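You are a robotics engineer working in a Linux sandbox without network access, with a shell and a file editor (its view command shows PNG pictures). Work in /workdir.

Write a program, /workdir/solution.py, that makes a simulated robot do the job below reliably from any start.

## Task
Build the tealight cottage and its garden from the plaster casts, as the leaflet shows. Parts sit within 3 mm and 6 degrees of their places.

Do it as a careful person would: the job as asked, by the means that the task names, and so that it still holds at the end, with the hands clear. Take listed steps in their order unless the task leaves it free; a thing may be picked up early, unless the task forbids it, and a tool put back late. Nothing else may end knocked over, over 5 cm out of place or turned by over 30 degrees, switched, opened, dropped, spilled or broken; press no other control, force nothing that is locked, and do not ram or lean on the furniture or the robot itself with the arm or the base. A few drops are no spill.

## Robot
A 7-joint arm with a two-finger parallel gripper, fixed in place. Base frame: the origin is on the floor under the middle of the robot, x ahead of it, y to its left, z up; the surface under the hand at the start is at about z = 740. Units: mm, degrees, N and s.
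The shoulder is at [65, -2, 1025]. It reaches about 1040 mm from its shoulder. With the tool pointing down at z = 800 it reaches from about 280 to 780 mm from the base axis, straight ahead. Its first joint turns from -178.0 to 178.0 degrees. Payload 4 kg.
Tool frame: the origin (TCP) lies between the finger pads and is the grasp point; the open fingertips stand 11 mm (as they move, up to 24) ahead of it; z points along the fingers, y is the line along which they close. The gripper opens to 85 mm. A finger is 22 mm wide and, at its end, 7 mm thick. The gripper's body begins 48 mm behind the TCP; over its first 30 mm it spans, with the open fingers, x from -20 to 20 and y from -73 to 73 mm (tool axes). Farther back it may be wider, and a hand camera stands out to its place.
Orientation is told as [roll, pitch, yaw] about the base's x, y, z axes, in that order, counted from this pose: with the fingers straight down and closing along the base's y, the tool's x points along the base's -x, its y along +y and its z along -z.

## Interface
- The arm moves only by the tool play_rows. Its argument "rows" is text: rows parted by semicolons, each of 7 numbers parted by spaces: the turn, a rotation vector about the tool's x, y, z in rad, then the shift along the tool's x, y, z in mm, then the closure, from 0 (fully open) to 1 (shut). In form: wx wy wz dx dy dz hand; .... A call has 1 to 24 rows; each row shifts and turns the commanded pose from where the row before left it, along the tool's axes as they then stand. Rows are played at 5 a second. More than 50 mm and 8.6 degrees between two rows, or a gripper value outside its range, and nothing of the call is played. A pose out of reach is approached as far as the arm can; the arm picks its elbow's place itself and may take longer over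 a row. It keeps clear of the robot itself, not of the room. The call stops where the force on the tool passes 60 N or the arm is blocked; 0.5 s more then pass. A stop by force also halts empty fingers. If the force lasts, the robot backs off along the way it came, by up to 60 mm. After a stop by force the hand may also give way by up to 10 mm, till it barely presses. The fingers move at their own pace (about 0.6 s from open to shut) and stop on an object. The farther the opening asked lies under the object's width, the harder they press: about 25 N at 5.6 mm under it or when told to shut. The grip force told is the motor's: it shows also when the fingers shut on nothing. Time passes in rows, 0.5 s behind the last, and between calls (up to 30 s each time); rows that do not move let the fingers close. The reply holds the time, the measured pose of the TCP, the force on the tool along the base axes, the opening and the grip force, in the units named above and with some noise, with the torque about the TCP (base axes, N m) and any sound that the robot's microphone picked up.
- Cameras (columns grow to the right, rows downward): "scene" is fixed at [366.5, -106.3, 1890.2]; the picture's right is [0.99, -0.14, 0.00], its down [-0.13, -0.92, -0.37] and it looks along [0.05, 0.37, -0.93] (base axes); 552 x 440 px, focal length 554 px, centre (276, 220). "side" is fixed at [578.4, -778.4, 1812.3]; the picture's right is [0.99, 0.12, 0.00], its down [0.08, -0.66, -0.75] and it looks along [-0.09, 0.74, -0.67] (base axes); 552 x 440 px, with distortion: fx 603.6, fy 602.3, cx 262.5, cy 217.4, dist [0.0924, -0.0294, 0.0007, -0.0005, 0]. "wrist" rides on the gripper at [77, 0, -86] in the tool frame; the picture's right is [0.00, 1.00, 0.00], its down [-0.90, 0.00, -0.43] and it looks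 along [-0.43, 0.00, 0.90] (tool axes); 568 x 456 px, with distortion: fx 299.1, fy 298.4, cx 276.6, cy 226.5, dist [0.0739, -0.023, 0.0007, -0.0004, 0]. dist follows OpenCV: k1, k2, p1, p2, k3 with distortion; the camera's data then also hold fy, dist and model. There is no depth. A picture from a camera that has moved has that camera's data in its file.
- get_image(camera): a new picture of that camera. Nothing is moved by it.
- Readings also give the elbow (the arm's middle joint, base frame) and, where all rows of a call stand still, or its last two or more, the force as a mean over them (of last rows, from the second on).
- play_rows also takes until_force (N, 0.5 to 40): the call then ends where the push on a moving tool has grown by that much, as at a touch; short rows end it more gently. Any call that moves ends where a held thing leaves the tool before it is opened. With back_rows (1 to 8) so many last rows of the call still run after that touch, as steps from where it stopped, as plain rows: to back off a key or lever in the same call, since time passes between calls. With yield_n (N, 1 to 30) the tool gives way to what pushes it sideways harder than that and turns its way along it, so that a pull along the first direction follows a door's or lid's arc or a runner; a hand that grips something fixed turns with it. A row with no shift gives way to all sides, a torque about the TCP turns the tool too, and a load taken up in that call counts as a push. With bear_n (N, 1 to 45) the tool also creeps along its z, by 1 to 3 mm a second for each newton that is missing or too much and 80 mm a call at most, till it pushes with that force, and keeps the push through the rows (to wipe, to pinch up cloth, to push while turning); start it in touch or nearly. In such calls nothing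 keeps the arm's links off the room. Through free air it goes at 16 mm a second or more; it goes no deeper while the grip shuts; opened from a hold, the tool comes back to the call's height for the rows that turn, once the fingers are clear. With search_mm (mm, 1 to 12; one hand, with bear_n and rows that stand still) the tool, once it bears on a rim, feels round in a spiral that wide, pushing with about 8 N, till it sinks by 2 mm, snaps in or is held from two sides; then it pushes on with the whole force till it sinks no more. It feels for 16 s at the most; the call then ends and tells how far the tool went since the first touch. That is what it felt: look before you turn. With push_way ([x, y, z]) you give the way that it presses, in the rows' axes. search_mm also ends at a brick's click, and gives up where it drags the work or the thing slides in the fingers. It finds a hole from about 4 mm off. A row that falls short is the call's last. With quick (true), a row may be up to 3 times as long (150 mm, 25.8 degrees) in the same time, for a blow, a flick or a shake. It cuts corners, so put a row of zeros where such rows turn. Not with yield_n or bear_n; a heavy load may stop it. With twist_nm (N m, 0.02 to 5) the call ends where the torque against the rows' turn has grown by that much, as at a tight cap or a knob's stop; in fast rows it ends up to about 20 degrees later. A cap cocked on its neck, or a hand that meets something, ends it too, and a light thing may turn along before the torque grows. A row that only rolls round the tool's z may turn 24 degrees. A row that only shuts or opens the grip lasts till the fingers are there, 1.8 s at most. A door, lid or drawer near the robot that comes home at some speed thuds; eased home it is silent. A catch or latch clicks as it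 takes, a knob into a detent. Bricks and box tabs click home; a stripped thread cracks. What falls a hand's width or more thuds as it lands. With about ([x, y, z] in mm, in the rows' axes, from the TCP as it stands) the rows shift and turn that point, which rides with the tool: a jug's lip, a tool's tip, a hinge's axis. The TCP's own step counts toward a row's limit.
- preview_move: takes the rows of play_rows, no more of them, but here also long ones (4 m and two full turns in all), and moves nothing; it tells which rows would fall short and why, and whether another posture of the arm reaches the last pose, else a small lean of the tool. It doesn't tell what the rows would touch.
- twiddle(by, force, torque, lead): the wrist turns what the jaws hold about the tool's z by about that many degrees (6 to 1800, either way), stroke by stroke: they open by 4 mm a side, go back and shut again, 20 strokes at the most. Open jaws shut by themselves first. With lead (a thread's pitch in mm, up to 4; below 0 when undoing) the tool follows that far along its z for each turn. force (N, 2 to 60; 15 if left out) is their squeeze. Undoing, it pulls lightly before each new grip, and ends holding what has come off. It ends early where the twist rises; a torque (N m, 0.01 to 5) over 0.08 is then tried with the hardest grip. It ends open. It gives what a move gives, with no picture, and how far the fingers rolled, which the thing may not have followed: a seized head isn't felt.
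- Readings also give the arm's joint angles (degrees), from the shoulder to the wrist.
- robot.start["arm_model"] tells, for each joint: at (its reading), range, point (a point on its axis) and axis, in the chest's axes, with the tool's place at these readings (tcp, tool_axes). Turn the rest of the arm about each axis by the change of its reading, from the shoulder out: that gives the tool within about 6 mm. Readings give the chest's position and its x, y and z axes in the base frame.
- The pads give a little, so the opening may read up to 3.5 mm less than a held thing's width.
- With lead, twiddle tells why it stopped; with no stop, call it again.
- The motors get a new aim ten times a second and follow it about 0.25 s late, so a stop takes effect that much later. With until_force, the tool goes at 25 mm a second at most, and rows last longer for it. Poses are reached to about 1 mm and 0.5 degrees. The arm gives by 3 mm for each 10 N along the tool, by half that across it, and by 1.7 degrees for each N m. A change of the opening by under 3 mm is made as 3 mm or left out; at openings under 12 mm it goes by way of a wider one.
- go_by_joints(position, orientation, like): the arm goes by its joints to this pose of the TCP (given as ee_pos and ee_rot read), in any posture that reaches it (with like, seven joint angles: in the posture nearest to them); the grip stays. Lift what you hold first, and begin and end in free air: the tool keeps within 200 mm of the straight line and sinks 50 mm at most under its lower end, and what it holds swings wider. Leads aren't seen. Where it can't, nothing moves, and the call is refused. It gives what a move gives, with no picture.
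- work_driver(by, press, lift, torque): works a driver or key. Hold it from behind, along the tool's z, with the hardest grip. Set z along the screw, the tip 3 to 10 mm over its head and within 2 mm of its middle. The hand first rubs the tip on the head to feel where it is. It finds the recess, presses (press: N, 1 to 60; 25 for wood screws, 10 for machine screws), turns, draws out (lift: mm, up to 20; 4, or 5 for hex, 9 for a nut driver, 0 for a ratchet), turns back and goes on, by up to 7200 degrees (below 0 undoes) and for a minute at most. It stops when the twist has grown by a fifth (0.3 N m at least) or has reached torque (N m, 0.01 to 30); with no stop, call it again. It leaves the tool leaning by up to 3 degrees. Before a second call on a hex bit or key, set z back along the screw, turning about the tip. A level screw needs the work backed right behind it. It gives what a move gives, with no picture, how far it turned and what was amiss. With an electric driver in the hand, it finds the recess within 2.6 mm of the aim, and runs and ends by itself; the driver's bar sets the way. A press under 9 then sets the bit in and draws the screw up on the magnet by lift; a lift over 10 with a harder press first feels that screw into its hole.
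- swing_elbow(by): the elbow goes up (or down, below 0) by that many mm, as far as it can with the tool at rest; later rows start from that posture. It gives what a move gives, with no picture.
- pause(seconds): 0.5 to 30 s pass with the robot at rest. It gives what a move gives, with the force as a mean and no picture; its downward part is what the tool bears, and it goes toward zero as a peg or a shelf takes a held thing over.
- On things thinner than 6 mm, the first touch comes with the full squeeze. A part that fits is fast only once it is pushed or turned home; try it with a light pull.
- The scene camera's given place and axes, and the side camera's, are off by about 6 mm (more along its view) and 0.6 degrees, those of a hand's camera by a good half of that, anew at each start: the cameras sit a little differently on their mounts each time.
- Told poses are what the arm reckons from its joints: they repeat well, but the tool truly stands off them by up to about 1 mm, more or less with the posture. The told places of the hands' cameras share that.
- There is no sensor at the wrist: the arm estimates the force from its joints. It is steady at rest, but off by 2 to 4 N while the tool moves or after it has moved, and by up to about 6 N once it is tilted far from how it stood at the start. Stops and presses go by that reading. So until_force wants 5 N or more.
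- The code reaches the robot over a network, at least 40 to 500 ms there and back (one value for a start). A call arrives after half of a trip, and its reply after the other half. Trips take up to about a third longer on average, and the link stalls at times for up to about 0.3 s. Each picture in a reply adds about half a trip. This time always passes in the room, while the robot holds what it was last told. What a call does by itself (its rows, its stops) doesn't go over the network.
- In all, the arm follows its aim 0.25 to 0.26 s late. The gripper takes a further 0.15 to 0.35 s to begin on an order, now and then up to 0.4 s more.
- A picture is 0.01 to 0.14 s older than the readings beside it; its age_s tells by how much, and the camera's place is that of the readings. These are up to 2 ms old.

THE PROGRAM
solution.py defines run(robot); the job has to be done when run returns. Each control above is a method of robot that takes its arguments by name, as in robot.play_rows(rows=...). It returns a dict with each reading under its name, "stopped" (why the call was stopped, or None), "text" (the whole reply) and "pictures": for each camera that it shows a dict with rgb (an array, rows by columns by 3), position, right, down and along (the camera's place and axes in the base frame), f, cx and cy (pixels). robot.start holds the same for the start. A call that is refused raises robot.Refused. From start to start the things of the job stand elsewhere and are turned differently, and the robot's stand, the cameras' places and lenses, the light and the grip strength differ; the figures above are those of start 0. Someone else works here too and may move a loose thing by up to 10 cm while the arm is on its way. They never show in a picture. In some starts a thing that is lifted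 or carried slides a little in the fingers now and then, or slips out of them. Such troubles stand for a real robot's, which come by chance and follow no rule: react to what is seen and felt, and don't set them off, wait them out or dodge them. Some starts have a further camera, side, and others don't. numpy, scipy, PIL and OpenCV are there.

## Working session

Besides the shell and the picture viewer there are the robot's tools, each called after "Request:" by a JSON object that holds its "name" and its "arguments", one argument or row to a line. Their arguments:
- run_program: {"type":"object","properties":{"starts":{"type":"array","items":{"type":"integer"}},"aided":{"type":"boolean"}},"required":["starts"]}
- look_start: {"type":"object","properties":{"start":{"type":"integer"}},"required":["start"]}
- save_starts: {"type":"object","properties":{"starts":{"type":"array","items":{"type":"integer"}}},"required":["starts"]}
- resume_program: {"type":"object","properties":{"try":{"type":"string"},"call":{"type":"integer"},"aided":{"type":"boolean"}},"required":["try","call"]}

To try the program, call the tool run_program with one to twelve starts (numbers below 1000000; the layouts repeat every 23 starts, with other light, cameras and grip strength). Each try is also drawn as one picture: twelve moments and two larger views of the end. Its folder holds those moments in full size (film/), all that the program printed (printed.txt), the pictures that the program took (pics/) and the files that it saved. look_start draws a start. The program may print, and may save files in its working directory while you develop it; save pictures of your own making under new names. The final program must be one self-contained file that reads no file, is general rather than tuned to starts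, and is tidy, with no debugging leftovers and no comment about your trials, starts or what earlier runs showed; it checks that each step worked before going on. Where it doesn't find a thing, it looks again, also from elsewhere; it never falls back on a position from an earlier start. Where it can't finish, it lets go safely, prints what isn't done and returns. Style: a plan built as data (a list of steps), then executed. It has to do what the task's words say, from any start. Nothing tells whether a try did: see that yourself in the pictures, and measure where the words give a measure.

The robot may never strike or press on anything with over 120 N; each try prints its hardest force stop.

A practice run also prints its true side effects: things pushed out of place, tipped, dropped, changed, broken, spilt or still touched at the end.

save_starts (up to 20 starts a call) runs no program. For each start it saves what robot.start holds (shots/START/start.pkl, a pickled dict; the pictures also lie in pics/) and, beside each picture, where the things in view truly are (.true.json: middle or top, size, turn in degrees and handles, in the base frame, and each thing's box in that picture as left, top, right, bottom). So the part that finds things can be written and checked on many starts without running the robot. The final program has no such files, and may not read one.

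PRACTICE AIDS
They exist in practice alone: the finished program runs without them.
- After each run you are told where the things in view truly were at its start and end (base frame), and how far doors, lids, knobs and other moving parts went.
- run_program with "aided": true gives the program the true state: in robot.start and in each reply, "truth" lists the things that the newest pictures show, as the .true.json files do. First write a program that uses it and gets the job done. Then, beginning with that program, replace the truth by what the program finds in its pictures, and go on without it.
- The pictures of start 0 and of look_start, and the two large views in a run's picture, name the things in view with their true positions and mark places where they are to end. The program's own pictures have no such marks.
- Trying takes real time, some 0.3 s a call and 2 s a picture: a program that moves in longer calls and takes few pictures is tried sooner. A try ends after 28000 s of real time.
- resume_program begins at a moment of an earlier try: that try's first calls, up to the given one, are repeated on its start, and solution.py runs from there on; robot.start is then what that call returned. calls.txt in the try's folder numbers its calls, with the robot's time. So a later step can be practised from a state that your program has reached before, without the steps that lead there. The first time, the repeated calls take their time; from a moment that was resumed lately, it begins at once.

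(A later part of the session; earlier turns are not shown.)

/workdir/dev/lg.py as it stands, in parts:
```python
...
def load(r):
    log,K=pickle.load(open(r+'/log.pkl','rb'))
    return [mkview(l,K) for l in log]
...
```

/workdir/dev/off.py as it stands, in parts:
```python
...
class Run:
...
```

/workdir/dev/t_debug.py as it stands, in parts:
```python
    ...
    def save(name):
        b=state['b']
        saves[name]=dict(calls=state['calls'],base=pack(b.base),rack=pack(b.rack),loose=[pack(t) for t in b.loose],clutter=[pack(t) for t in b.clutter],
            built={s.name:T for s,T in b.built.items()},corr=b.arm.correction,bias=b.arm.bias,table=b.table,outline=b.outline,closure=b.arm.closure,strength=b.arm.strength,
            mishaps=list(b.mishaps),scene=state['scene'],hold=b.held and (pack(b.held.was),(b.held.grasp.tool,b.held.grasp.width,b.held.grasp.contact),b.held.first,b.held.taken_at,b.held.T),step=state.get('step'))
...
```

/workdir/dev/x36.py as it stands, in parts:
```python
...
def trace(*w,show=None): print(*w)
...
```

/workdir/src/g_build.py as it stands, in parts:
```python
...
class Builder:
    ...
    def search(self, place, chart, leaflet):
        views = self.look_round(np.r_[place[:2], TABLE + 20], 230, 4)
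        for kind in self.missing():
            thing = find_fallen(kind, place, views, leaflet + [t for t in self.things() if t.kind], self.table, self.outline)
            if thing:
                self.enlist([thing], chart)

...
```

```bash
cd /workdir && ls runs/059_start91 runs/059_start91/film; ls runs/059_start91/pics | wc -l; n=$(grep -n "^class Builder" solution.py | cut -d: -f1); sed -n "$((n+331)),\$p" solution.py
```

```text
runs/059_start91:
calls.txt
film
film.png
pics
printed.txt
solution.py

runs/059_start91/film:
00_0s.png
01_53s.png
02_110s.png
03_184s.png
04_287s.png
05_444s.png
06_681s.png
07_847s.png
08_1044s.png
09_1296s.png
10_1600s.png
11_1974s.png
616
        inside = inv(arm.pose) @ T
        arm.grip(grasp.width)
        if not arm.holds(grasp.width):
            raise Trouble("the fingers did not close on it as expected", thing)
        slip = offset(np.eye(4), inside @ grasp.tool) * (1, 0, 1, 0, 1, 0)
        self.loose.remove(thing)
        self.held = Held(thing, grasp, nudge(slip) @ inv(grasp.tool), arm.pose)
        arm.move(line(arm.pose, shift(z=30) @ arm.pose, 10), rest=2)
        self.check_hold(arm.look())
        return move, final

    def check_hold(self, view):
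        """Measures how the part sits between the fingers, and returns its pose in the tool's frame."""
        held, others, readings = self.held, self.bodies([view], self.held), []
        if not self.arm.carries:
            raise Trouble("the part has slipped out of the fingers")
        downs = [0] + [np.degrees(np.arctan2(-T[2, 0], -T[2, 2])) for T in (held.taken_at, view.tool)]
        for doubt, (merit, slip) in zip((0, 0.14, 0.27), slips(view, held.shape, held.T, held.grasp.contact, downs, others)):
            support, T, _ = locate(held.kind, view.tool @ slip @ held.T, [view], [0.3, 0.3, 0.2, 0.3, 0.2, 0.3], others,
                                   (4, 2.5, 2, 2), view.tool @ shift(*held.grasp.contact))
            readings.append((merit + support - doubt, support, slip, T))
            if readings[-1][0] > 1.1:
                break
        _, support, slip, T = max(readings, key=lambda reading: reading[0])
        if support > 0.38:
            held.T = slip @ held.T
            if held.steady and self.arm.holds(held.grasp.width):
                return inv(view.tool) @ T
        raise Unsteady("it has shifted in the fingers")

    def base_shows(self, views):
        """Whether the base shows where it was last seen; if so, its pose is brought up to date."""
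        others, fits = self.bodies(views, self.base), []
        for x, y in lattice((0, -2, 2), (0, -2, 2)):
            fits.append(locate(BASE, self.base.T @ shift(x, y), views, [2, 2, 0.7, 0.15, 0.15, 1], others, (6, 3, 2, 2)))
            if fits[-1].support > 0.8:
                break
        support, T, _ = surest(fits)
        if support > 0.5:
            self.base.T = T
        return support > 0.5

    def sight(self, step, turned):
        """Looks at the held part and its place. Returns the tool's pose that seats it."""
        view = self.arm.look()
        hold = self.check_hold(view)
        if not self.base_shows([view]):
            raise Lost(self.base)
        place = self.base.T @ step.place
        if step.guides:
            tops, moves = [], []
            for name in step.guides:
                guide = self.standing()[name]
                T = locate(guide.kind, guide.T, [view], [0.4, 0.4, 0.1, 0.2, 0.2, 0.7], self.bodies([view], guide), (3, 2, 2)).T
                top = (0, 0, guide.shape.corners[:, 2].max() - 7)
                nominal = apply(self.base.T @ STEPS[name].place, top)
                tops.append(nominal)
                moves.append((apply(T, top) - nominal) * (1, 1, 0))
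            between = tops[-1] - tops[0]
            yaw = wrap(heading(between + moves[-1] - moves[0]) - heading(between))
            place = shift(*np.mean(moves, axis=0)) @ pose(place[:3, 3], spin((0, 0, yaw)) @ place[:3, :3])
        return place @ turned @ inv(hold)

    def insert(self, step, move):
        """Carries the held part to its place and lets it down into it."""
        arm, way = self.arm, (self.base.T @ step.place)[:3, :3] @ step.way
        turned = inv(self.base.T @ step.place) @ move.target
        self.travel(shift(*way * (step.depth + 15)) @ move.target @ inv(self.held.T))
        corners = step.kind.shape.corners
        low, high = corners[corners[:, 2] < 1].min(0), corners[corners[:, 2] < 1].max(0)
        outline = [(x, y, z) for z in (0, step.depth) for x in (low[0], high[0]) for y in (low[1], high[1])]
        tipped = np.tan(np.radians(lean(turned)))
        weights, drop = np.repeat([1, 0.15], 4), max(step.depth - 2 / max(tipped, 0.01), 0)
        near_enough = drop + np.clip(step.depth - 4.5, 1.5, 7)
        for attempt in range(4):
            for looks in range(6):
                seat, points = self.sight(step, turned), apply(self.held.T, outline)
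                gate = shift(*way * (step.depth + GATE)) @ seat
                miss = (apply(arm.pose, points[:4]) - apply(gate, points[:4])).mean(0)
                aim = arm.nearest(gate, points, weights, way)
                now, best = (stray(T, gate, points, weights, way) for T in (arm.pose, aim))
                if abs(miss @ way) < 1.1 and now < max(best + 0.06, 0.2 + 0.03 * looks):
                    break
                arm.move(line(arm.pose, shift(*way * 2) @ aim, 6) + [shift(*way) @ aim, aim], rest=2)
            start, left = arm.pose, (arm.pose[:3, 3] - seat[:3, 3]) @ way - max(drop, 0.4)
            depths = sorted({*np.arange(1, min(left, 5.5)), *np.arange(8, left - 6, 4),
                             *np.arange(left, max(left - 4.5, 5.5), -1), left})
            arm.play([shift(*-way * depth) @ start for depth in depths], rest=1, until_force=TOUCH)
            miss = (apply(arm.pose, points[:4]) - apply(seat, points[:4])).mean(0)
            if attempt and miss @ way > max(near_enough, step.depth - 4):
                arm.play([], rest=2, bear_n=TOUCH, search_mm=2, push_way=(-way @ arm.pose[:3, :3]).tolist())
                miss = (apply(arm.pose, points[:4]) - apply(seat, points[:4])).mean(0)
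            if miss @ way < near_enough:
                return
            arm.move(line(arm.pose, shift(*way * (step.depth + GATE + 2 - miss @ way)) @ arm.pose, 6), rest=2)
        raise Trouble("it does not go in")

    def set_down(self, target):
        """Stands the held part on the table or in a slot of the rack."""
        arm, kind = self.arm, self.held.kind
        self.travel(shift(z=28) @ target @ inv(self.held.T))
        with contextlib.suppress(Unsteady):
            self.check_hold(arm.look())
        for aside in (0, 1, -1, 0) if kind in RACKED else (0,):
            tool = target @ shift(y=aside) @ inv(self.held.T)
            arm.move(line(arm.pose, shift(z=26) @ tool, 6))
            arm.play([shift(z=z) @ tool for z in np.r_[24:4:-2, 4:-2.5:-0.7]], rest=1, until_force=TOUCH)
            if arm.pose[2, 3] < tool[2, 3] + 7:
                break
        self.let_go()
        return Thing(kind, target)

    def put_back(self):
        """Sets the held part down where it was taken, or else wherever the hand has room."""
        arm, held, room = self.arm, self.held, self.room()
        kind, part = held.kind, Thing(held.kind, arm.pose @ held.T)
        grasp = Grasp(kind, inv(held.T), held.grasp.width, held.grasp.contact)

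        def suiting(poses):
            return Station(arm, room, poses, 40 * UP, 45).suit(grasp)[1] if poses else None

        origin = held.taken_at @ held.first
        if not self.base.underlies(held.was.centre) and suiting([origin]) is not None:
            self.set_down(origin)
            return held.was
        spot = self.free_spot(part, room)
        poses = [spot @ turn(z=yaw) @ rest for rest in kind.rests for yaw in range(0, 360, 30)]
        suited = (T for T in map(suiting, (self.free_slots(kind), poses[:12], poses)) if T is not None)
        return self.set_down(next(suited, spot @ kind.shape.grounded(part.T)))

    def let_go(self):
        """Opens the hand and draws it back."""
        arm = self.arm
        thing = Thing(self.held.kind, arm.pose @ self.held.T)
        arm.jaws(self.held.grasp.opening)
        self.held = None
        arm.move(line(arm.pose, self.hover(thing, arm.pose, APPROACH), 15), rest=2)

    def sits(self, step, views, least_support=0.45):
        """Whether a part shows in its place. If it shows beside it, jammed or turned wrongly, it counts as loose again."""
        place = Thing(step.kind, self.base.T @ step.place)
        others = self.bodies(views, place)

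        def fit(T, doubt=0):
            sighting = locate(step.kind, T, views, [1.5, 1.5, 1.5, 1.5, 1.5, 2], others, (5, 3, 2, 2))
            return sighting._replace(evidence=sighting.evidence - doubt * len(views))

        def in_place(T):
            miss = offset(place.T, T)
            return np.linalg.norm(miss[:3]) < 2.5 and np.linalg.norm(miss[3:]) < 5

        while True:
            stuck = [fit(T, doubt=4) for T in jammed(step.kind, place.T)]
            fits = [fit(T) for T in lookalikes(step.kind, place.T)] + [other for other in stuck if not in_place(other.T)]
            if len(views) > 2 or surest(fits).support > 0.55 and lead(fits) > (6 if surest(fits) is fits[0] else 12):
                break
            views = views + [self.look_at(place.centre, 200, views)]
        support, T, _ = surest(fits)
        if support > least_support and in_place(T):
            return True
        if support > 0.6:
            self.loose.append(Thing(step.kind, T))
        return False

    def pick(self, step):
        """The loose part that is easiest to use for a step. One that lies on the base comes first,
        and one that has given trouble last."""
        def effort(thing):
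            troubles = sum(np.linalg.norm(thing.centre - place) < 15 for place in self.mishaps)
            return self.next_move(thing, step)[0] + HARDEST_MOVE * (troubles - self.base.underlies(thing.centre))

        parts = [thing for thing in self.loose if thing.kind is step.kind]
        return min(parts, key=effort) if len(parts) > 1 else parts[0]

    def make_room(self, thing, step):
        """Helps a part that no grasp suits: stands a neighbour that is in the way elsewhere, turns the
        part over, or else pushes it, or one that lies against it, toward open space."""
        later = {later.kind: later for later in self.undone()[1:]}
        neighbours = sorted(self.loose, key=lambda other: np.linalg.norm(other.centre - thing.centre))[1:4]
        for other in neighbours:
            self.loose.remove(other)
            in_the_way = other.kind in later and self.next_move(thing, step)[1]
            self.loose.append(other)
            if in_the_way and self.next_move(other, later[other.kind])[1]:
                return self.set_down(self.take(other, partial(self.next_move, step=later[other.kind]))[0].target)
        if self.tumble(thing)[1]:
            return self.set_down(self.take(thing, self.tumble)[0].target)
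        for other in [thing] + [other for other in neighbours if Room([other]).gap(*thing.body) < 3]:
            stroke = best_push(self.arm, other, self.room(other), self.outline)
            if stroke:
                return self.push(other, *stroke)

    def push(self, thing, start, end):
        arm = self.arm
        arm.jaws(0)
        self.travel(self.hover(thing, start))
        arm.move(line(arm.pose, start, 5), until_force=TOUCH)
        arm.play(line(start, end, 4), rest=1, until_force=TOUCH)
        arm.move(line(arm.pose, self.hover(thing, arm.pose), 10))

    def carry_out(self, step):
        for _ in range(9):
            try:
                move, final = self.take(self.pick(step), partial(self.next_move, step=step))
                if not final:
                    self.loose.append(self.set_down(move.target))
                    continue
                self.insert(step, move)
            except Unsteady as trouble:
                print(f"{step.name}: {trouble}.")
                self.loose.append(self.put_back())
                continue
            except Cramped as trouble:
                self.make_room(trouble.thing, step)
                raise
            self.let_go()
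            views, known = [self.arm.look()], len(self.loose)
            if not self.base_shows(views):
                raise Lost(self.base)
            if self.sits(step, views):
                self.built[step] = step.place
                return
            if len(self.loose) == known:
                break
        raise Trouble("it does not sit in its place")

    def free_hand(self):
        """Sets down whatever the hand still holds, and leaves it open."""
        arm = self.arm
        arm.play([], rest=3)
        if self.held and arm.carries:
            arm.play(line(arm.pose, shift(z=30) @ arm.pose, 10))
            with contextlib.suppress(Trouble):
                self.put_back()
        if self.held and arm.carries:
            arm.play(line(arm.pose, shift(z=TABLE - arm.pose[2, 3]) @ arm.pose, 5), until_force=TOUCH)
        self.held = None
        arm.jaws(min(arm.opening + JAW_PLAY, WIDEST))

    def see_through(self, step):
        """Carries out a step; after a mishap it takes stock anew and tries again."""
        for attempt in range(ATTEMPTS):
            try:
                if attempt:
                    self.free_hand()
                    self.survey()
                if step in self.built:
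                    return
                if any(thing.kind is step.kind for thing in self.loose):
                    return self.carry_out(step)
                if attempt:
                    break
            except (Trouble, self.robot.Refused) as trouble:
                print(f"{step.name}: {trouble}.")
                thing = getattr(trouble, "thing", None)
                self.mishaps.append(thing.centre if thing else self.arm.pose[:3, 3])
        raise Trouble(f"the {step.name} could not be set")

    def inspect(self):
        """Looks the cottage over. Returns the steps whose parts show to be out of place, and counts them as undone.

        The outermost parts tell of those that they cover and rest on.
        """
        views = self.look_round(self.base.centre + 50 * UP, 280, 4)
        if not self.base_shows(views):
            self.survey()
            views = self.look_round(self.base.centre + 50 * UP, 280, 4)
        faulty = []
        for step, thing in zip(list(self.built), self.standing().values()):
            shown = sum(view.edges_of(*thing.body, self.bodies([view], thing))[3].sum() for view in views)
            if step.kind in OUTERMOST and shown > 40 and not self.sits(step, views):
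                faulty.append(step)
                self.mishaps.append(thing.centre + 20 * UP)
        for step in faulty:
            del self.built[step]
        return faulty

    def retire(self):
        """Frees the hand and lifts it clear of the work."""
        for action in (self.free_hand, self.rise):
            with contextlib.suppress(Trouble, self.robot.Refused):
                action()


def most_central(views, point):
    return min(views, key=lambda view: np.linalg.norm(view.project(point) - view.size * (0.5, 0.4)))


def surest(sightings):
    return max(sightings, key=lambda sighting: sighting.evidence)


def lead(sightings):
    """By how much evidence the surest sighting beats the next."""
    return -np.diff(sorted([-np.inf] + [sighting.evidence for sighting in sightings], reverse=True))[0]


def likest(kind, T, other):
    """Of the poses in which a part looks the same, the one nearest to another pose."""
    return min((T @ turn(z=angle) for angle in kind.turns), key=lambda same: np.linalg.norm(offset(same, other)[3:]))


def run(robot):
    builder = Builder(robot)
    try:
        builder.arm.gauge_strength()
        builder.survey()
        for step in PLAN:
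            builder.see_through(step)
        for step in builder.inspect():
            builder.see_through(step)
    except (Trouble, robot.Refused) as trouble:
        print(f"Stopping: {trouble}.")
    builder.retire()
    undone = [step.name for step in builder.undone()]
    print("Not done: " + ", ".join(undone) + "." if undone else "The cottage and its garden are built.")
```

```bash
cd /workdir && sed -n 1,5p runs/059_start91/calls.txt | cut -c1-200; ls runs/059_start91/pics | grep png | sed -n '130,260p' | tr '\n' ' '; python3 - <<'E'
import json,glob,numpy as np
for f in sorted(glob.glob('/workdir/runs/059_start91/pics/*wrist.json'))[110:260]:
    d=json.load(open(f))
    print(f.split('/')[-1][:4],np.round(d['position']).astype(int).tolist(),end=' | ')
E
```

```text
1 2.1 s play_rows
2 3.0 s play_rows
3 4.6 s play_rows
4 5.4 s play_rows
5 7.5 s play_rows
384_wrist.png 387_wrist.png 393_wrist.png 396_wrist.png 398_wrist.png 401_wrist.png 403_wrist.png 408_wrist.png 412_wrist.png 415_wrist.png 421_wrist.png 425_wrist.png 427_wrist.png 429_wrist.png 431_wrist.png 436_wrist.png 442_wrist.png 447_wrist.png 450_wrist.png 456_wrist.png 460_wrist.png 462_wrist.png 464_wrist.png 467_wrist.png 472_wrist.png 475_wrist.png 478_wrist.png 484_wrist.png 489_wrist.png 491_wrist.png 497_wrist.png 511_wrist.png 513_wrist.png 515_wrist.png 517_wrist.png 519_wrist.png 521_wrist.png 523_wrist.png 525_wrist.png 527_wrist.png 529_wrist.png 531_wrist.png 534_wrist.png 536_wrist.png 539_wrist.png 541_wrist.png 545_wrist.png 550_wrist.png 554_wrist.png 561_wrist.png 565_wrist.png 567_wrist.png 574_wrist.png 588_wrist.png 590_wrist.png 592_wrist.png 594_wrist.png 596_wrist.png 598_wrist.png 600_wrist.png 602_wrist.png 604_wrist.png 606_wrist.png 609_wrist.png 611_wrist.png 613_wrist.png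 615_wrist.png 617_wrist.png 619_wrist.png 621_wrist.png 623_wrist.png 625_wrist.png 627_wrist.png 630_wrist.png 636_wrist.png 639_wrist.png 645_wrist.png 649_wrist.png 651_wrist.png 657_wrist.png 671_wrist.png 673_wrist.png 675_wrist.png 677_wrist.png 680_wrist.png 682_wrist.png 684_wrist.png 686_wrist.png 688_wrist.png 690_wrist.png 692_wrist.png 695_wrist.png 698_wrist.png 701_wrist.png 706_wrist.png 709_wrist.png 715_wrist.png 719_wrist.png 721_wrist.png 729_wrist.png 742_wrist.png 744_wrist.png 746_wrist.png 748_wrist.png 750_wrist.png 753_wrist.png 755_wrist.png 757_wrist.png 759_wrist.png 761_wrist.png 763_wrist.png 765_wrist.png 768_wrist.png 771_wrist.png 774_wrist.png 777_wrist.png 782_wrist.png 785_wrist.png 791_wrist.png 795_wrist.png 798_wrist.png 804_wrist.png 817_wrist.png 819_wrist.png 821_wrist.png 823_wrist.png 825_wrist.png 827_wrist.png 829_wrist.png 831_wrist.png 833_wrist.png 325_ [346, 418, 930] | 328_ [346, 419, 895] | 334_ [346, 419, 925] | 336_ [458, 220, 974] | 338_ [457, 221, 960] | 340_ [459, 221, 960] | 346_ [459, 221, 938] | 351_ [127, 563, 920] | 354_ [125, 560, 863] | 360_ [125, 560, 892] | 364_ [518, 376, 959] | 366_ [519, 374, 944] | 368_ [517, 375, 944] | 370_ [518, 375, 944] | 372_ [517, 376, 943] | 374_ [519, 375, 943] | 380_ [516, 374, 993] | 384_ [215, 709, 919] | 387_ [216, 708, 862] | 393_ [216, 708, 892] | 396_ [551, 285, 955] | 398_ [551, 285, 942] | 401_ [551, 284, 944] | 403_ [551, 285, 942] | 408_ [552, 285, 992] | 412_ [585, 34, 888] | 415_ [584, 37, 853] | 421_ [584, 37, 884] | 425_ [436, 375, 1000] | 427_ [438, 377, 986] | 429_ [437, 378, 984] | 431_ [438, 374, 986] | 436_ [438, 375, 998] | 442_ [732, -90, 915] | 447_ [676, -27, 909] | 450_ [673, -23, 875] | 456_ [673, -23, 905] | 460_ [614, 358, 925] | 462_ [608, 358, 913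] | 464_ [610, 358, 910] | 467_ [609, 356, 911] | 472_ [622, 361, 933] | 475_ [736, 273, 820] | 478_ [756, 255, 792] | 484_ [756, 256, 822] | 489_ [490, 315, 966] | 491_ [492, 316, 952] | 497_ [756, 256, 819] | 511_ [511, 32, 1161] | 513_ [462, 206, 1161] | 515_ [351, 346, 1161] | 517_ [192, 433, 1160] | 519_ [13, 450, 1161] | 521_ [-16, 727, 1162] | 523_ [200, 719, 1162] | 525_ [404, 646, 1160] | 527_ [578, 518, 1160] | 529_ [706, 343, 1161] | 531_ [778, 139, 1161] | 534_ [786, -76, 1162] | 536_ [734, -286, 1160] | 539_ [286, 506, 1025] | 541_ [314, 345, 1021] | 545_ [146, 420, 1020] | 550_ [733, 271, 818] | 554_ [752, 254, 790] | 561_ [752, 254, 819] | 565_ [492, 314, 964] | 567_ [497, 315, 950] | 574_ [752, 253, 817] | 588_ [468, -58, 1162] | 590_ [452, 127, 1161] | 592_ [356, 286, 1160] | 594_ [200, 388, 1160] | 596_ [18, 409, 1161] | 598_ [0, 569, 1162] | 600_ [218, 549, 1161] | 602_ [412, 449, 1161] | 604_ [555, 286, 1162] | 606_ [625, 80, 1162] | 609_ [615, -139, 1160] | 611_ [737, -220, 1162] | 613_ [772, 13, 1162] | 615_ [729, 243, 1162] | 617_ [614, 448, 1161] | 619_ [436, 603, 1161] | 621_ [221, 695, 1162] | 623_ [-15, 708, 1162] | 625_ [286, 504, 1025] | 627_ [314, 344, 1020] | 630_ [148, 419, 1020] | 636_ [734, 270, 819] | 639_ [752, 254, 792] | 645_ [752, 254, 822] | 649_ [490, 315, 965] | 651_ [495, 315, 953] | 657_ [750, 253, 818] | 671_ [440, 42, 1163] | 673_ [370, 225, 1161] | 675_ [216, 349, 1161] | 677_ [19, 380, 1161] | 680_ [-9, 669, 1161] | 682_ [223, 652, 1162] | 684_ [436, 557, 1160] | 686_ [603, 395, 1162] | 688_ [706, 186, 1161] | 690_ [730, -48, 1160] | 692_ [674, -273, 1160] | 695_ [286, 505, 1023] | 698_ [314, 344, 1020] | 701_ [146, 418, 1020] | 706_ [730, 266, 819] | 709_ [749, 252, 791] | 715_ [749, 252, 820] | 719_ [491, 313, 966] | 721_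 [496, 316, 951] | 729_ [749, 252, 819] | 742_ [512, 30, 1161] | 744_ [462, 205, 1161] | 746_ [351, 346, 1160] | 748_ [192, 432, 1161] | 750_ [13, 449, 1161] | 753_ [-18, 728, 1160] | 755_ [201, 719, 1160] | 757_ [404, 646, 1162] | 759_ [578, 517, 1162] | 761_ [706, 343, 1162] | 763_ [778, 140, 1162] | 765_ [787, -77, 1160] | 768_ [734, -286, 1161] | 771_ [288, 507, 1024] | 774_ [144, 418, 1020] | 777_ [313, 345, 1022] | 782_ [729, 267, 817] | 785_ [749, 251, 792] | 791_ [749, 251, 822] | 795_ [490, 315, 965] | 798_ [496, 316, 952] | 804_ [748, 250, 820] | 817_ [469, -57, 1162] | 819_ [451, 127, 1162] | 821_ [356, 286, 1162] | 823_ [201, 388, 1160] | 825_ [17, 410, 1161] | 827_ [1, 569, 1161] | 829_ [218, 550, 1162] | 831_ [412, 450, 1160] | 833_ [555, 285, 1162] | 835_ [626, 79, 1160] | 838_ [614, -139, 1161] | 
```

```bash
cd /workdir && python3 - <<'E'
from PIL import Image
import glob
fs=sorted(glob.glob('/workdir/runs/059_start91/pics/*wrist.png'))
names=[f.split('/')[-1][:3] for f in fs]
i=names.index('838');print(names[i:i+25])
sel=['489','491','565','567','798',names[i+16]]
W=Image.new('RGB',(568*3,456*2))
for k,n in enumerate(sel): W.paste(Image.open(f'/workdir/runs/059_start91/pics/{n}_wrist.png'),(568*(k%3),456*(k//3)))
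W.save('view/a.png')
E
```

```text
['838', '840', '842', '844', '846', '848', '850', '852', '854', '856', '860', '865', '868', '874', '879', '881', '886', '890', '893', '899', '902', '904', '906', '911', '913']
```

View /workdir/view/a.png

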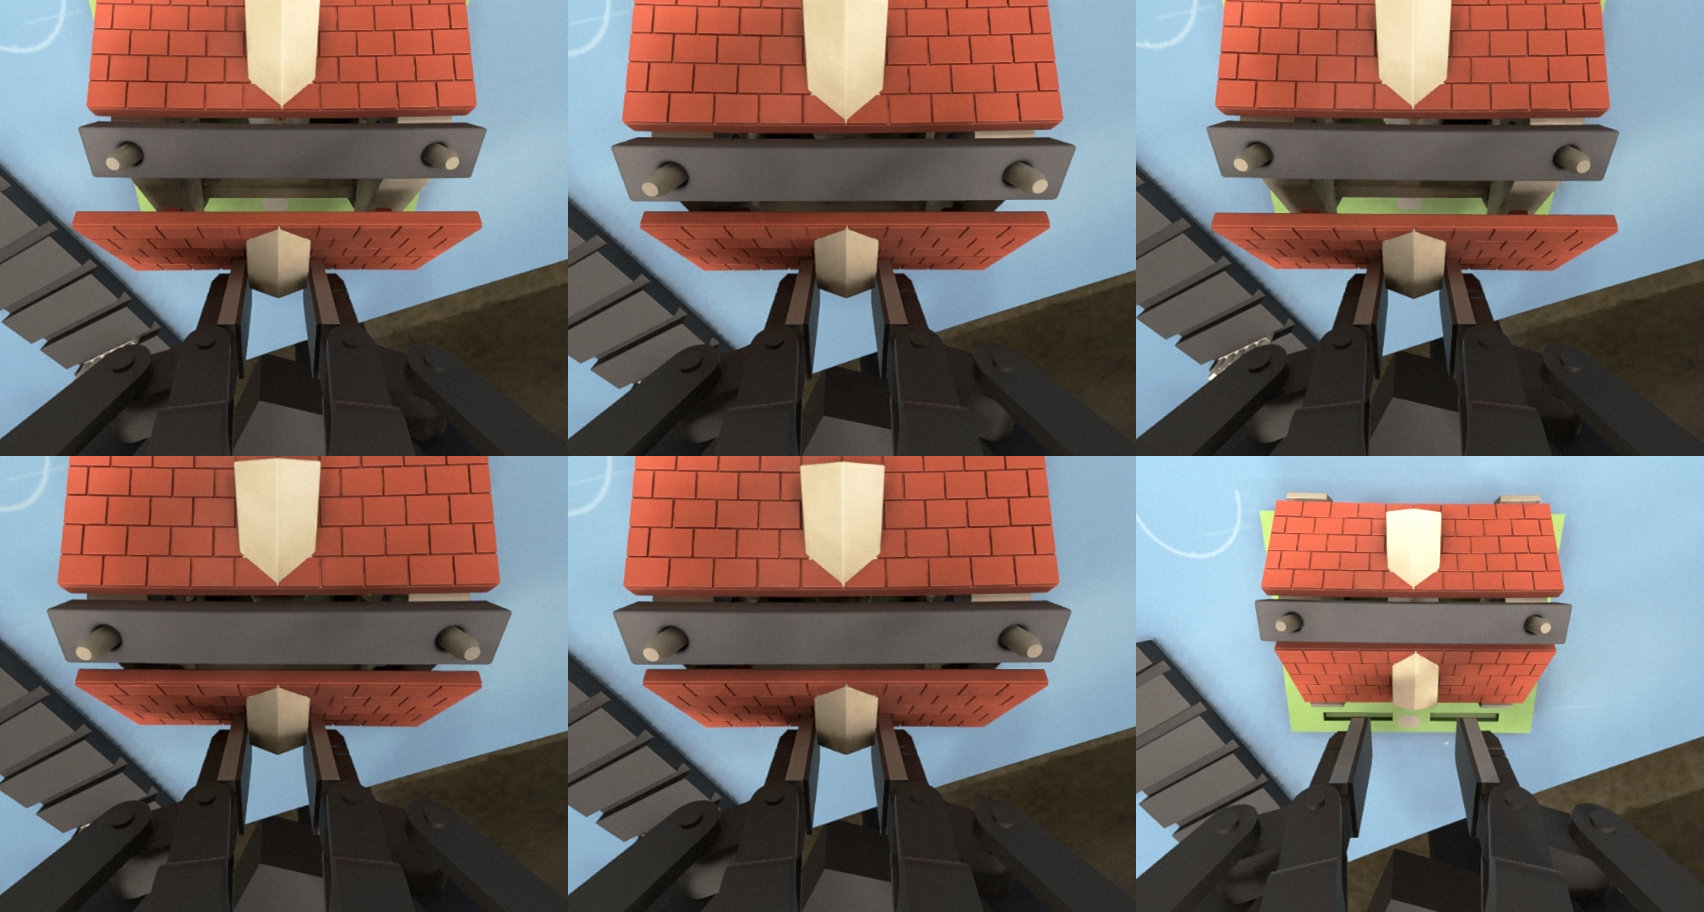

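```bash
cd /workdir && grep -n "def locate" -A62 src/b_view.py; grep -n "def edges_of" -A32 src/b_view.py; grep -n "guides" src/*.py; grep -n "def base_shows" -A16 src/g_build.py; grep -n "PLAN = " -B12 -A28 src/c_kit.py
```

```text
64:    def edges_of(self, shape, T, others=()):
65-        """A placed shape's visible edge points (own frame), with their pixels and normals in the picture."""
66-        points, tangents = shape.seen_from(apply(inv(T), self.eye))
67-        world = apply(T, points)
68-        pixels = self.project(world)
69-        way = self.project(world + 0.2 * tangents @ T[:3, :3].T) - pixels
70-        keep = self.within(pixels, 4) & (apply(inv(self.T), world)[:, 2] > 20)
71-        normals = unit(way)[:, ::-1] * (1, -1)
72-        for other, place in list(others) + self.screens:
73-            if keep.any():
74-                back = inv(place)
75-                keep[keep] = ~other.hides(apply(back, self.eye), apply(back, world[keep]))
76-        weights = np.minimum(np.linalg.norm(way, axis=1) / 0.2 * shape.step / 3, 1)
77-        if shape.matt and keep.any():
78-            covered = paint(np.zeros(self.rgb.shape[:2], np.uint8), [self.project(apply(T, s.points)) for s in shape.material], 1)
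79-            weights[self.sample(cv2.erode(covered, np.ones((5, 5))), pixels[None])[0] > 0] *= 0.2
80-        return points[keep], pixels[keep], normals[keep], weights[keep]
81-
82-    @cached_property
83-    def ridges(self):
84-        """How clearly an edge runs through each pixel: a picture for each direction, one below the other."""
85-        tones = self.tones * np.float32([1, CHROMA_WEIGHT, CHROMA_WEIGHT]) ** 0.5
86-        dx, dy = (cv2.Sobel(tones, cv2.CV_32F, *order, scale=0.25) for order in ((1, 0), (0, 1)))
87-        xx, xy, yy = (cv2.GaussianBlur((a * b).sum(-1), (0, 0), 0.7) for a, b in ((dx, dx), (dx, dy), (dy, dy)))
88-        pictures = []
89-        for angle in np.arange(DIRECTIONS, dtype=np.float32) * np.pi / DIRECTIONS:
90-            c, s = np.cos(angle), np.sin(angle)
91-            power = np.maximum(xx * c * c + xy * 2 * c * s + yy * s * s, 0)
92-            step = np.sqrt(power)
93-            beside = sum(cv2.warpAffine(step, np.c_[np.eye(2), (k * c, k * s)], step.shape[::-1], borderMode=cv2.BORDER_REPLICATE)
94-                         for k in (-2, 2)) / 2
95-            pictures.append(np.maximum(step - beside, 0) / (step + 4) * (power / (xx + yy + 1e-3)) ** 2)
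96-        return np.vstack(pictures)
src/c_kit.py:99:    def __init__(self, name, kind, place, depth, guides=(), way=UP):
src/c_kit.py:100:        self.name, self.kind, self.place, self.depth, self.guides, self.way = name, kind, place, depth, guides, way
src/g_build.py:430:        if step.guides:
src/g_build.py:432:            for name in step.guides:
410:    def base_shows(self, views):
411-        """Whether the base shows where it was last seen; if so, its pose is brought up to date."""
412-        others, fits = self.bodies(views, self.base), []
413-        for x, y in lattice((0, -2, 2), (0, -2, 2)):
414-            fits.append(locate(BASE, self.base.T @ shift(x, y), views, [2, 2, 0.7, 0.15, 0.15, 1], others, (6, 3, 2, 2)))
415-            if fits[-1].support > 0.8:
416-                break
417-        support, T, _ = surest(fits)
418-        trace("base", round(support, 2), offset(self.base.T, T).round(2))
419-        if support > 0.5:
420-            self.base.T = T
421-        return support > 0.5
422-
423-    def sight(self, step, turned):
424-        """Looks at the held part and its place. Returns the tool's pose that seats it."""
425-        view = self.arm.look()
426-        hold = self.check_hold(view)
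93-
94-
95-class Step:
96-    """One part to set: its place in the base's frame, how far it slides in, the earlier steps whose
97-    parts carry or guide it, and the direction that it comes from (in its own frame)."""
98-
99-    def __init__(self, name, kind, place, depth, guides=(), way=UP):
100-        self.name, self.kind, self.place, self.depth, self.guides, self.way = name, kind, place, depth, guides, way
101-
102-
103-ROOF = shift(0, -46, 79.5) @ turn(x=38) @ shift(0, 23.9, -4)
104-BETWEEN_EAVE_AND_RIDGE = spin((-19, 0, 0)) @ UP
105:PLAN = [
106-    Step("tealight", TEALIGHT, flat(0, 23, 10.2, 0), 5.8),
107-    Step("front left post", POST, flat(-48, -9, 7.2, 0), 8.8),
108-    Step("front right post", POST, flat(48, -9, 7.2, 90), 8.8),
109-    Step("back right post", POST, flat(48, 55, 7.2, 180), 8.8),
110-    Step("back left post", POST, flat(-48, 55, 7.2, 270), 8.8),
111-    Step("window wall", WINDOW_WALL, flat(0, 55, 16, 0), 56, ("back left post", "back right post")),
112-    Step("left wall", SIDE_WALL, flat(-48, 23, 16, 90), 56, ("front left post", "back left post")),
113-    Step("right wall", SIDE_WALL, flat(48, 23, 16, 90), 56, ("front right post", "back right post")),
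114-    Step("door wall", DOOR_WALL, flat(0, -9, 16, 0), 56, ("front left post", "front right post")),
115-    Step("left gable", GABLE, flat(-48, 23, 72, 0), 7.2, ("front left post", "back left post")),
116-    Step("right gable", GABLE, flat(48, 23, 72, 0), 7.2, ("front right post", "back right post")),
117-    Step("ridge", RIDGE, flat(0, 23, 108.7, 0), 22.3, ("left gable", "right gable")),
118-    Step("back slab", SLAB, flat(0, 23, 0, 180) @ ROOF, 8, ("left gable", "right gable"), BETWEEN_EAVE_AND_RIDGE),
119-    Step("front slab", SLAB, flat(0, 23, 0, 0) @ ROOF, 8, ("left gable", "right gable"), BETWEEN_EAVE_AND_RIDGE),
120-    Step("left chimney pot", POT, flat(-48, 23, 120.2, 0), 11, ("left gable",)),
121-    Step("right chimney pot", POT, flat(48, 23, 120.2, 0), 11, ("right gable",)),
122-    Step("left fence", FENCE, flat(-44, -67, 8.2, 0), 7.8),
123-    Step("right fence", FENCE, flat(44, -67, 8.2, 0), 7.8),
124-    Step("left fir", FIR, flat(-78, -33, 8.2, 0), 7.8),
125-    Step("right fir", FIR, flat(78, -33, 8.2, 0), 7.8),
126-]
127-STEPS = {step.name: step for step in PLAN}
```

```bash
cd /workdir && cat dev/off.py | head -60; grep -h "base" runs/058_start7[4-6]/trace.txt | head -30
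```

```text
import pickle,numpy as np,sys,glob,time,os
exec('\n'.join(open(f).read() for f in sorted(glob.glob('/workdir/src/*.py'))))
np.set_printoptions(precision=2,suppress=True,linewidth=200,legacy='1.25')
PARTS = [TEALIGHT, POST, GABLE, RIDGE, SLAB, POT, FIR] + RACKED
KINDS={k.name:k for k in PARTS+[BASE,RACK]}
def unpack(p): return p and (Thing(KINDS[p[0]],p[1]) if p[0] else Thing(None,p[1],Shape([Solid(p[2])])))
class Run:
    def __init__(s,r):
        s.d=r if os.path.isdir(r) else glob.glob('/workdir/runs/%s*'%r)[0]
        s.log,s.K=pickle.load(open(s.d+'/log.pkl','rb'));s.shows,s.corr=pickle.load(open(s.d+'/shows.pkl','rb'))
        s.saves=pickle.load(open(s.d+'/saves.pkl','rb'))
        s.tools=[l[2]@inv(CAMERA_MOUNT) for l in s.log]
    def view(s,i):
        _,rgb,told,op=s.log[i]
        p=dict(s.K,rgb=cv2.imdecode(rgb,1),position=told[:3,3],right=told[:3,0],down=told[:3,1],along=told[:3,2])
        v=View(p,s.corr);v.tool=s.tools[i];v.opening=op;v.screens=[(finger_screen(int(round(op))),v.tool)];return v
    def sweeps(s):
        hi=[abs(T[2,3]-1050)<3 and abs(180-lean(T)-25.5)<2 for T in s.tools];out=[]
        for k,g in itertools.groupby(range(len(hi)),lambda i:hi[i]):
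            g=list(g)
            if k and len(g)>4: out.append(g)
        return out
    def builder(s,name):
        S=s.saves[name];b=Builder.__new__(Builder)
        start=pickle.load(open('/workdir/shots/0/start.pkl','rb'))
        b.arm=Arm(type('R',(),dict(start=start)))
        b.base,b.rack=unpack(S['base']),unpack(S['rack']);b.loose=[unpack(p) for p in S['loose']];b.clutter=[unpack(p) for p in S['clutter']]
        b.built={STEPS[n]:T for n,T in S['built'].items()};b.table=S['table'];b.outline=S['outline'];b.held=b.grasp=None;b.mishaps=S.get("mishaps",[])
        return b
def tile(ims,n,f='/workdir/view/a.png'):
    rows=[]
    for i in range(0,len(ims),n):
        q=ims[i:i+n];h=max(x.shape[0] for x in q);rows.append(np.hstack([cv2.copyMakeBorder(x,0,h-x.shape[0],0,2,0) for x in q]))
    w=max(x.shape[1] for x in rows)
    cv2.imwrite(f,np.vstack([cv2.copyMakeBorder(x,0,2,0,w-x.shape[1],0) for x in rows]))
def chart_im(ch,things=()):
    im=np.zeros(ch.bare.shape+(3,),'uint8');im[(np.array(ch.layers)>0).any(0)]=(90,90,90);im[ch.bare]=(120,70,30)
    for th in things:
        for s in th.shape.material: cv2.polylines(im,[cv2.convexHull(ch.cells(apply(th.T,s.points)).round().astype('int32'))],True,(0,255,255) if th.kind else (0,0,255))
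    x,y,w,h=cv2.boundingRect(ch.top);return im[y:y+h,x:x+w][::-1]
base 0.97 [-0.56  0.21 -0.09  0.07  0.01 -0.01]
base 0.96 [ 0.03  0.1   0.1   0.04 -0.01 -0.01]
base 0.93 [ 0.01 -0.33  0.01  0.03  0.04  0.02]
base 0.94 [ 0.39 -0.17  0.05 -0.02 -0.04 -0.01]
base 0.93 [ 0.13 -0.29 -0.12 -0.04 -0.06 -0.  ]
base 0.94 [-0.49  0.08  0.09  0.06 -0.01 -0.02]
base 0.95 [ 0.23  0.16 -0.2   0.01  0.    0.02]
base 0.93 [ 0.02 -0.19 -0.01  0.   -0.02 -0.02]
base 0.92 [ 0.09  0.15  0.04 -0.02 -0.    0.  ]
base 0.92 [-0.08  0.02  0.11 -0.02 -0.01  0.01]
base 0.96 [-0.88  0.61 -0.09  0.01  0.02  0.07]
base 0.94 [ 0.54 -0.1   0.04 -0.01 -0.01 -0.05]
base 0.94 [-0.02 -0.05  0.14 -0.03 -0.01  0.02]
base 0.95 [ 0.06  0.18 -0.15 -0.   -0.   -0.02]
base 0.95 [-0.11 -0.16 -0.04 -0.    0.    0.01]
base 0.95 [ 0.08 -0.01 -0.05 -0.01  0.   -0.02]
base 0.94 [-0.13 -0.03 -0.1  -0.02  0.02  0.  ]
base 0.93 [ 0.13 -0.19  0.22 -0.01 -0.01  0.03]
base 0.95 [ 0.1   0.12 -0.    0.   -0.01 -0.  ]
base 0.95 [-0.01  0.16  0.17  0.    0.01 -0.02]
base 0.95 [-0.12 -0.29 -0.18 -0.02  0.    0.  ]
base 0.9 [ 0.17  0.16  0.06  0.01 -0.01  0.  ]
base 0.78 [-0.15  0.18  0.    0.04  0.03  0.02]
base 0.79 [-0.1   0.06  0.13 -0.    0.05 -0.01]
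base 0.8 [ 0.1  -0.15 -0.16  0.    0.01 -0.01]
base 0.85 [-0.05 -0.14 -0.17  0.02  0.01 -0.04]
base 0.81 [ 0.04 -0.3   0.04 -0.03 -0.02 -0.06]
base 0.84 [-0.34  0.11  0.13  0.01  0.01  0.05]
base 0.86 [ 0.24 -0.06 -0.09 -0.01 -0.   -0.05]
base 0.84 [ 0.18 -0.08 -0.01  0.02  0.    0.04]
```

```bash
cd /workdir && grep -n "def locate" -B3 -A62 src/*.py | cut -d- -f3- | cut -c1-140; python3 - <<'E'
import glob,re
for f in sorted(glob.glob('/workdir/runs/05[478]*/trace.txt')):
    st=''
    for l in open(f):
        if l.startswith('STEP'): st=l.strip()
        m=re.search(r'base ([\d.]+) \[',l)
        if m and float(m[1])<0.66: print(f.split('/')[-2],st,l.strip())
E
```

```text
Sighting = namedtuple("Sighting", "support T evidence")


src/e_find.py:220:def locate(kind, T, views, sigmas, others=(), reaches=(6, 4, 2.5, 2, 2), axes=None):
    """Refines a pose by edges. The sigmas hold for motions in `axes`, by default upright at the thing's middle.

    Pictures from different postures of the arm disagree a little, so each may see the thing slightly shifted.
    """
    frame = shift(*apply(T, kind.shape.centre)) if axes is None else axes
    local = inv(frame) @ T

    def scenes(d):
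        placed = frame @ nudge(d) @ local
        return [(view, view.T, kind.shape, shift(x, y) @ placed, others) for view, x, y in zip(views, d[6::2], d[7::2])]

    fit = fit_edges(scenes, np.r_[sigmas, [DISCORD * (len(views) > 1)] * 2 * len(views)], reaches=reaches)
    return Sighting(fit.support, frame @ nudge(fit.values) @ local, fit.evidence)


def lookalikes(kind, T):
    """A part's pose, followed by those in which it has the same outline."""
    middle = shift(*kind.shape.centre)
    return [T] + [T @ middle @ twin @ inv(middle) for twin in kind.twins]


def jammed(kind, place):
    """Poses in which a part may stick on its way into a place: too high, or with one end up."""
    across = np.eye(3)[np.argmin(np.ptp(kind.shape.corners, axis=0)[:2])]
    return [shift(z=4) @ place] + [place @ kind.shape.grounded(turn(*angle * across)) for angle in (-8, 8)]


def lengthwise(kind, T, views, others, reach):
    """A long part's sides match at any shift along them. This is the pose along it at which its ends show best."""
    way = unit(max(T[:3, :3].T * np.ptp(kind.shape.corners, axis=0)[:, None] * (1, 1, 0), key=np.linalg.norm))
    steps = np.arange(-reach, reach, 0.25)[:, None]
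    return shift(*way * steps[sum(view.scan(kind.shape, T, way[None], steps, others)[0] for view in views).argmax()]) @ T


def lattice(xs, zs):
    return np.array(list(itertools.product(xs, zs)), float)


def slips(view, shape, hold, pivot, downs, others):
    """Searches the plane of the pads for a held part, which may have slid and may have swung about a pivot.

    It slides most easily downward; `downs` are the angles to the tool's z that this has had since the grasp.
    Yields three motions in the tool's frame, with their merits: none, the best such slide, and the best of all.
    """
    def merits(angle, steps, coarse):
        swung = view.tool @ about(pivot, (0, angle, 0))
        clarity = view.scan(shape, swung @ hold, swung[:3, :3].T[::2], steps, others, coarse)[0] / weight
        far, way = np.hypot(*steps.T), wrap(np.degrees(np.arctan2(*steps.T)), 180)
        aside = far * np.sin(np.radians(np.abs(way - np.clip(way, min(downs), max(downs)))))
        return clarity - 0.002 * far - 0.012 * aside - 0.004 * abs(angle)

    def best(angles, steps):
        table = np.array([merits(angle, steps, False) for angle in angles])
        i, k = np.unravel_index(table.argmax(), table.shape)
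        return merits(angles[i], steps[[k]], True)[0], about(pivot, (0, angles[i], 0)) @ shift(steps[k, 0], 0, steps[k, 1])

    weight = max(view.scan(shape, view.tool @ hold, view.tool[:3, :3].T[::2], np.zeros((1, 2)), others)[1], 3)
    yield best([0], np.zeros((1, 2)))
    ways = np.radians(np.linspace(min(downs), max(downs), int(np.ptp(downs) / 5) + 1))
    yield best([0], np.array([(far * np.sin(way), far * np.cos(way)) for way in ways for far in np.arange(-6, 24, 0.25)]))
    angles, steps, found = np.arange(-36, 37, 1.5), lattice(range(-8, 9), range(-8, 25)), []
    table = np.array([merits(angle, steps, True) for angle in angles])
```

```bash
cd /workdir && grep -n "def fit_edges" -A48 src/b_view.py | cut -d- -f2- | cut -c1-140; cat > /tmp/x40.py <<'E'
exec(open('/workdir/dev/off.py').read())
import re
# visible base edge weight in views during the later steps
out=[]
for d in sorted(glob.glob('/workdir/runs/058*')):
    R=Run(d)
    st='';k=None
    for l in open(d+'/trace.txt'):
        if l.startswith('STEP'): st=l.strip()
        m=re.search(r'base ([\d.]+) (\[.*\])',l)
        if m and ('slab' in st or 'pot' in st): out.append((float(m[1]),d[-7:],st,m[2]))
for o in sorted(out)[:15]: print(*o)
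E
python3 /tmp/x40.py
```

```text
157:def fit_edges(scenes, sigmas, start=None, reaches=(6, 4, 2.5, 2, 2)):
    """Finds the numbers that lay the models' edges on those of the pictures.

    scenes(values) lists (view, camera pose, shape, pose, other bodies); sigmas tell how far each
    number is expected to lie from zero. The result also holds the share of the edges that were met,
    and how many more were met than chance would give.
    """
    sigmas = np.asarray(sigmas, float)
    free = np.flatnonzero(sigmas > 0)
    values = np.zeros(len(sigmas)) if start is None else np.array(start, float)
    for reach in reaches:
        targets = []
        for view, camera, shape, T, others in scenes(values):
            view.T = camera
            points, pixels, normals, weights = view.edges_of(shape, T, others)
            if len(points):
                found, strength = view.find_edges(pixels, normals, reach)
                clear = strength ** 2 / (strength ** 2 + EDGE_FLOOR ** 2)
                targets.append((points, normals, (pixels * normals).sum(1) + found, clear, *reweighted(pixels, normals, weights)))
            else:
                targets.append((points, normals, *[weights] * 4))
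        clear, weights, shares = (np.concatenate([t[k] for t in targets]) for k in (3, 4, 5))
        if weights.sum() < 5:
            return Fit(values, 0.0, 0.0)

        def misses(trial):
            return np.concatenate([(view.pixels(apply(inv(camera) @ T, t[0])) * t[1]).sum(1) - t[2]
                                   for (view, camera, _, T, _), t in zip(scenes(trial), targets)])

        miss = misses(values)
        slopes = np.stack([(misses(values + 0.01 * np.eye(len(values))[k]) - miss) / 0.01 for k in free], axis=1)
        step = np.zeros(len(free))
        for scale in np.geomspace(reach / 2, reach / 6, 6):
            trust = weights * clear / (1 + ((miss + slopes @ step) / scale) ** 2) ** 2
            normal = slopes.T @ (slopes * trust[:, None]) + np.diag(sigmas[free] ** -2.0)
            step = -np.linalg.solve(normal, slopes.T @ (trust * miss) + values[free] / sigmas[free] ** 2)
        values[free] += step
        miss = miss + slopes @ step
    met = clear * (np.abs(miss) < 0.8)
    return Fit(values, float(met @ weights / weights.sum()), float((met - CHANCE) @ shares))
0.73 start74 STEP back slab @493 [ 0.02  0.09  0.01 -0.01 -0.   -0.01]
0.73 start74 STEP back slab @493 [-0.16 -0.15 -0.06 -0.02  0.01 -0.06]
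0.74 start74 STEP back slab @493 [ 0.31 -0.15 -0.09  0.02 -0.    0.04]
0.82 start74 STEP back slab @493 [-0.26  0.35  0.12 -0.02  0.    0.06]
0.82 start75 STEP back slab @409 [ 0.11  0.01 -0.13 -0.01 -0.02 -0.02]
0.82 start76 STEP left chimney pot @508 [ 0.02 -0.07  0.17  0.03 -0.01 -0.01]
0.83 start76 STEP front slab @463 [-0.1   0.18  0.09  0.02 -0.01 -0.09]
0.83 start80 STEP front slab @477 [ 0.7   0.68  0.08  0.04 -0.05  0.42]
0.83 start82 STEP front slab @409 [ 0.18  0.22 -0.06  0.    0.    0.04]
0.83 start83 STEP back slab @443 [ 0.   -0.27 -0.02  0.01 -0.    0.02]
0.84 start85 STEP back slab @427 [-0.17  0.36  0.01 -0.02  0.01  0.02]
0.84 start85 STEP front slab @455 [-0.08  1.47 -0.11  0.02 -0.    0.  ]
0.85 start74 STEP front slab @539 [-0.09 -0.05  0.05  0.02  0.01 -0.  ]
0.85 start80 STEP back slab @396 [-0.31  0.07  0.36  0.   -0.02  0.01]
0.85 start80 STEP front slab @477 [ 0.05  1.   -0.06 -0.    0.    0.07]
```

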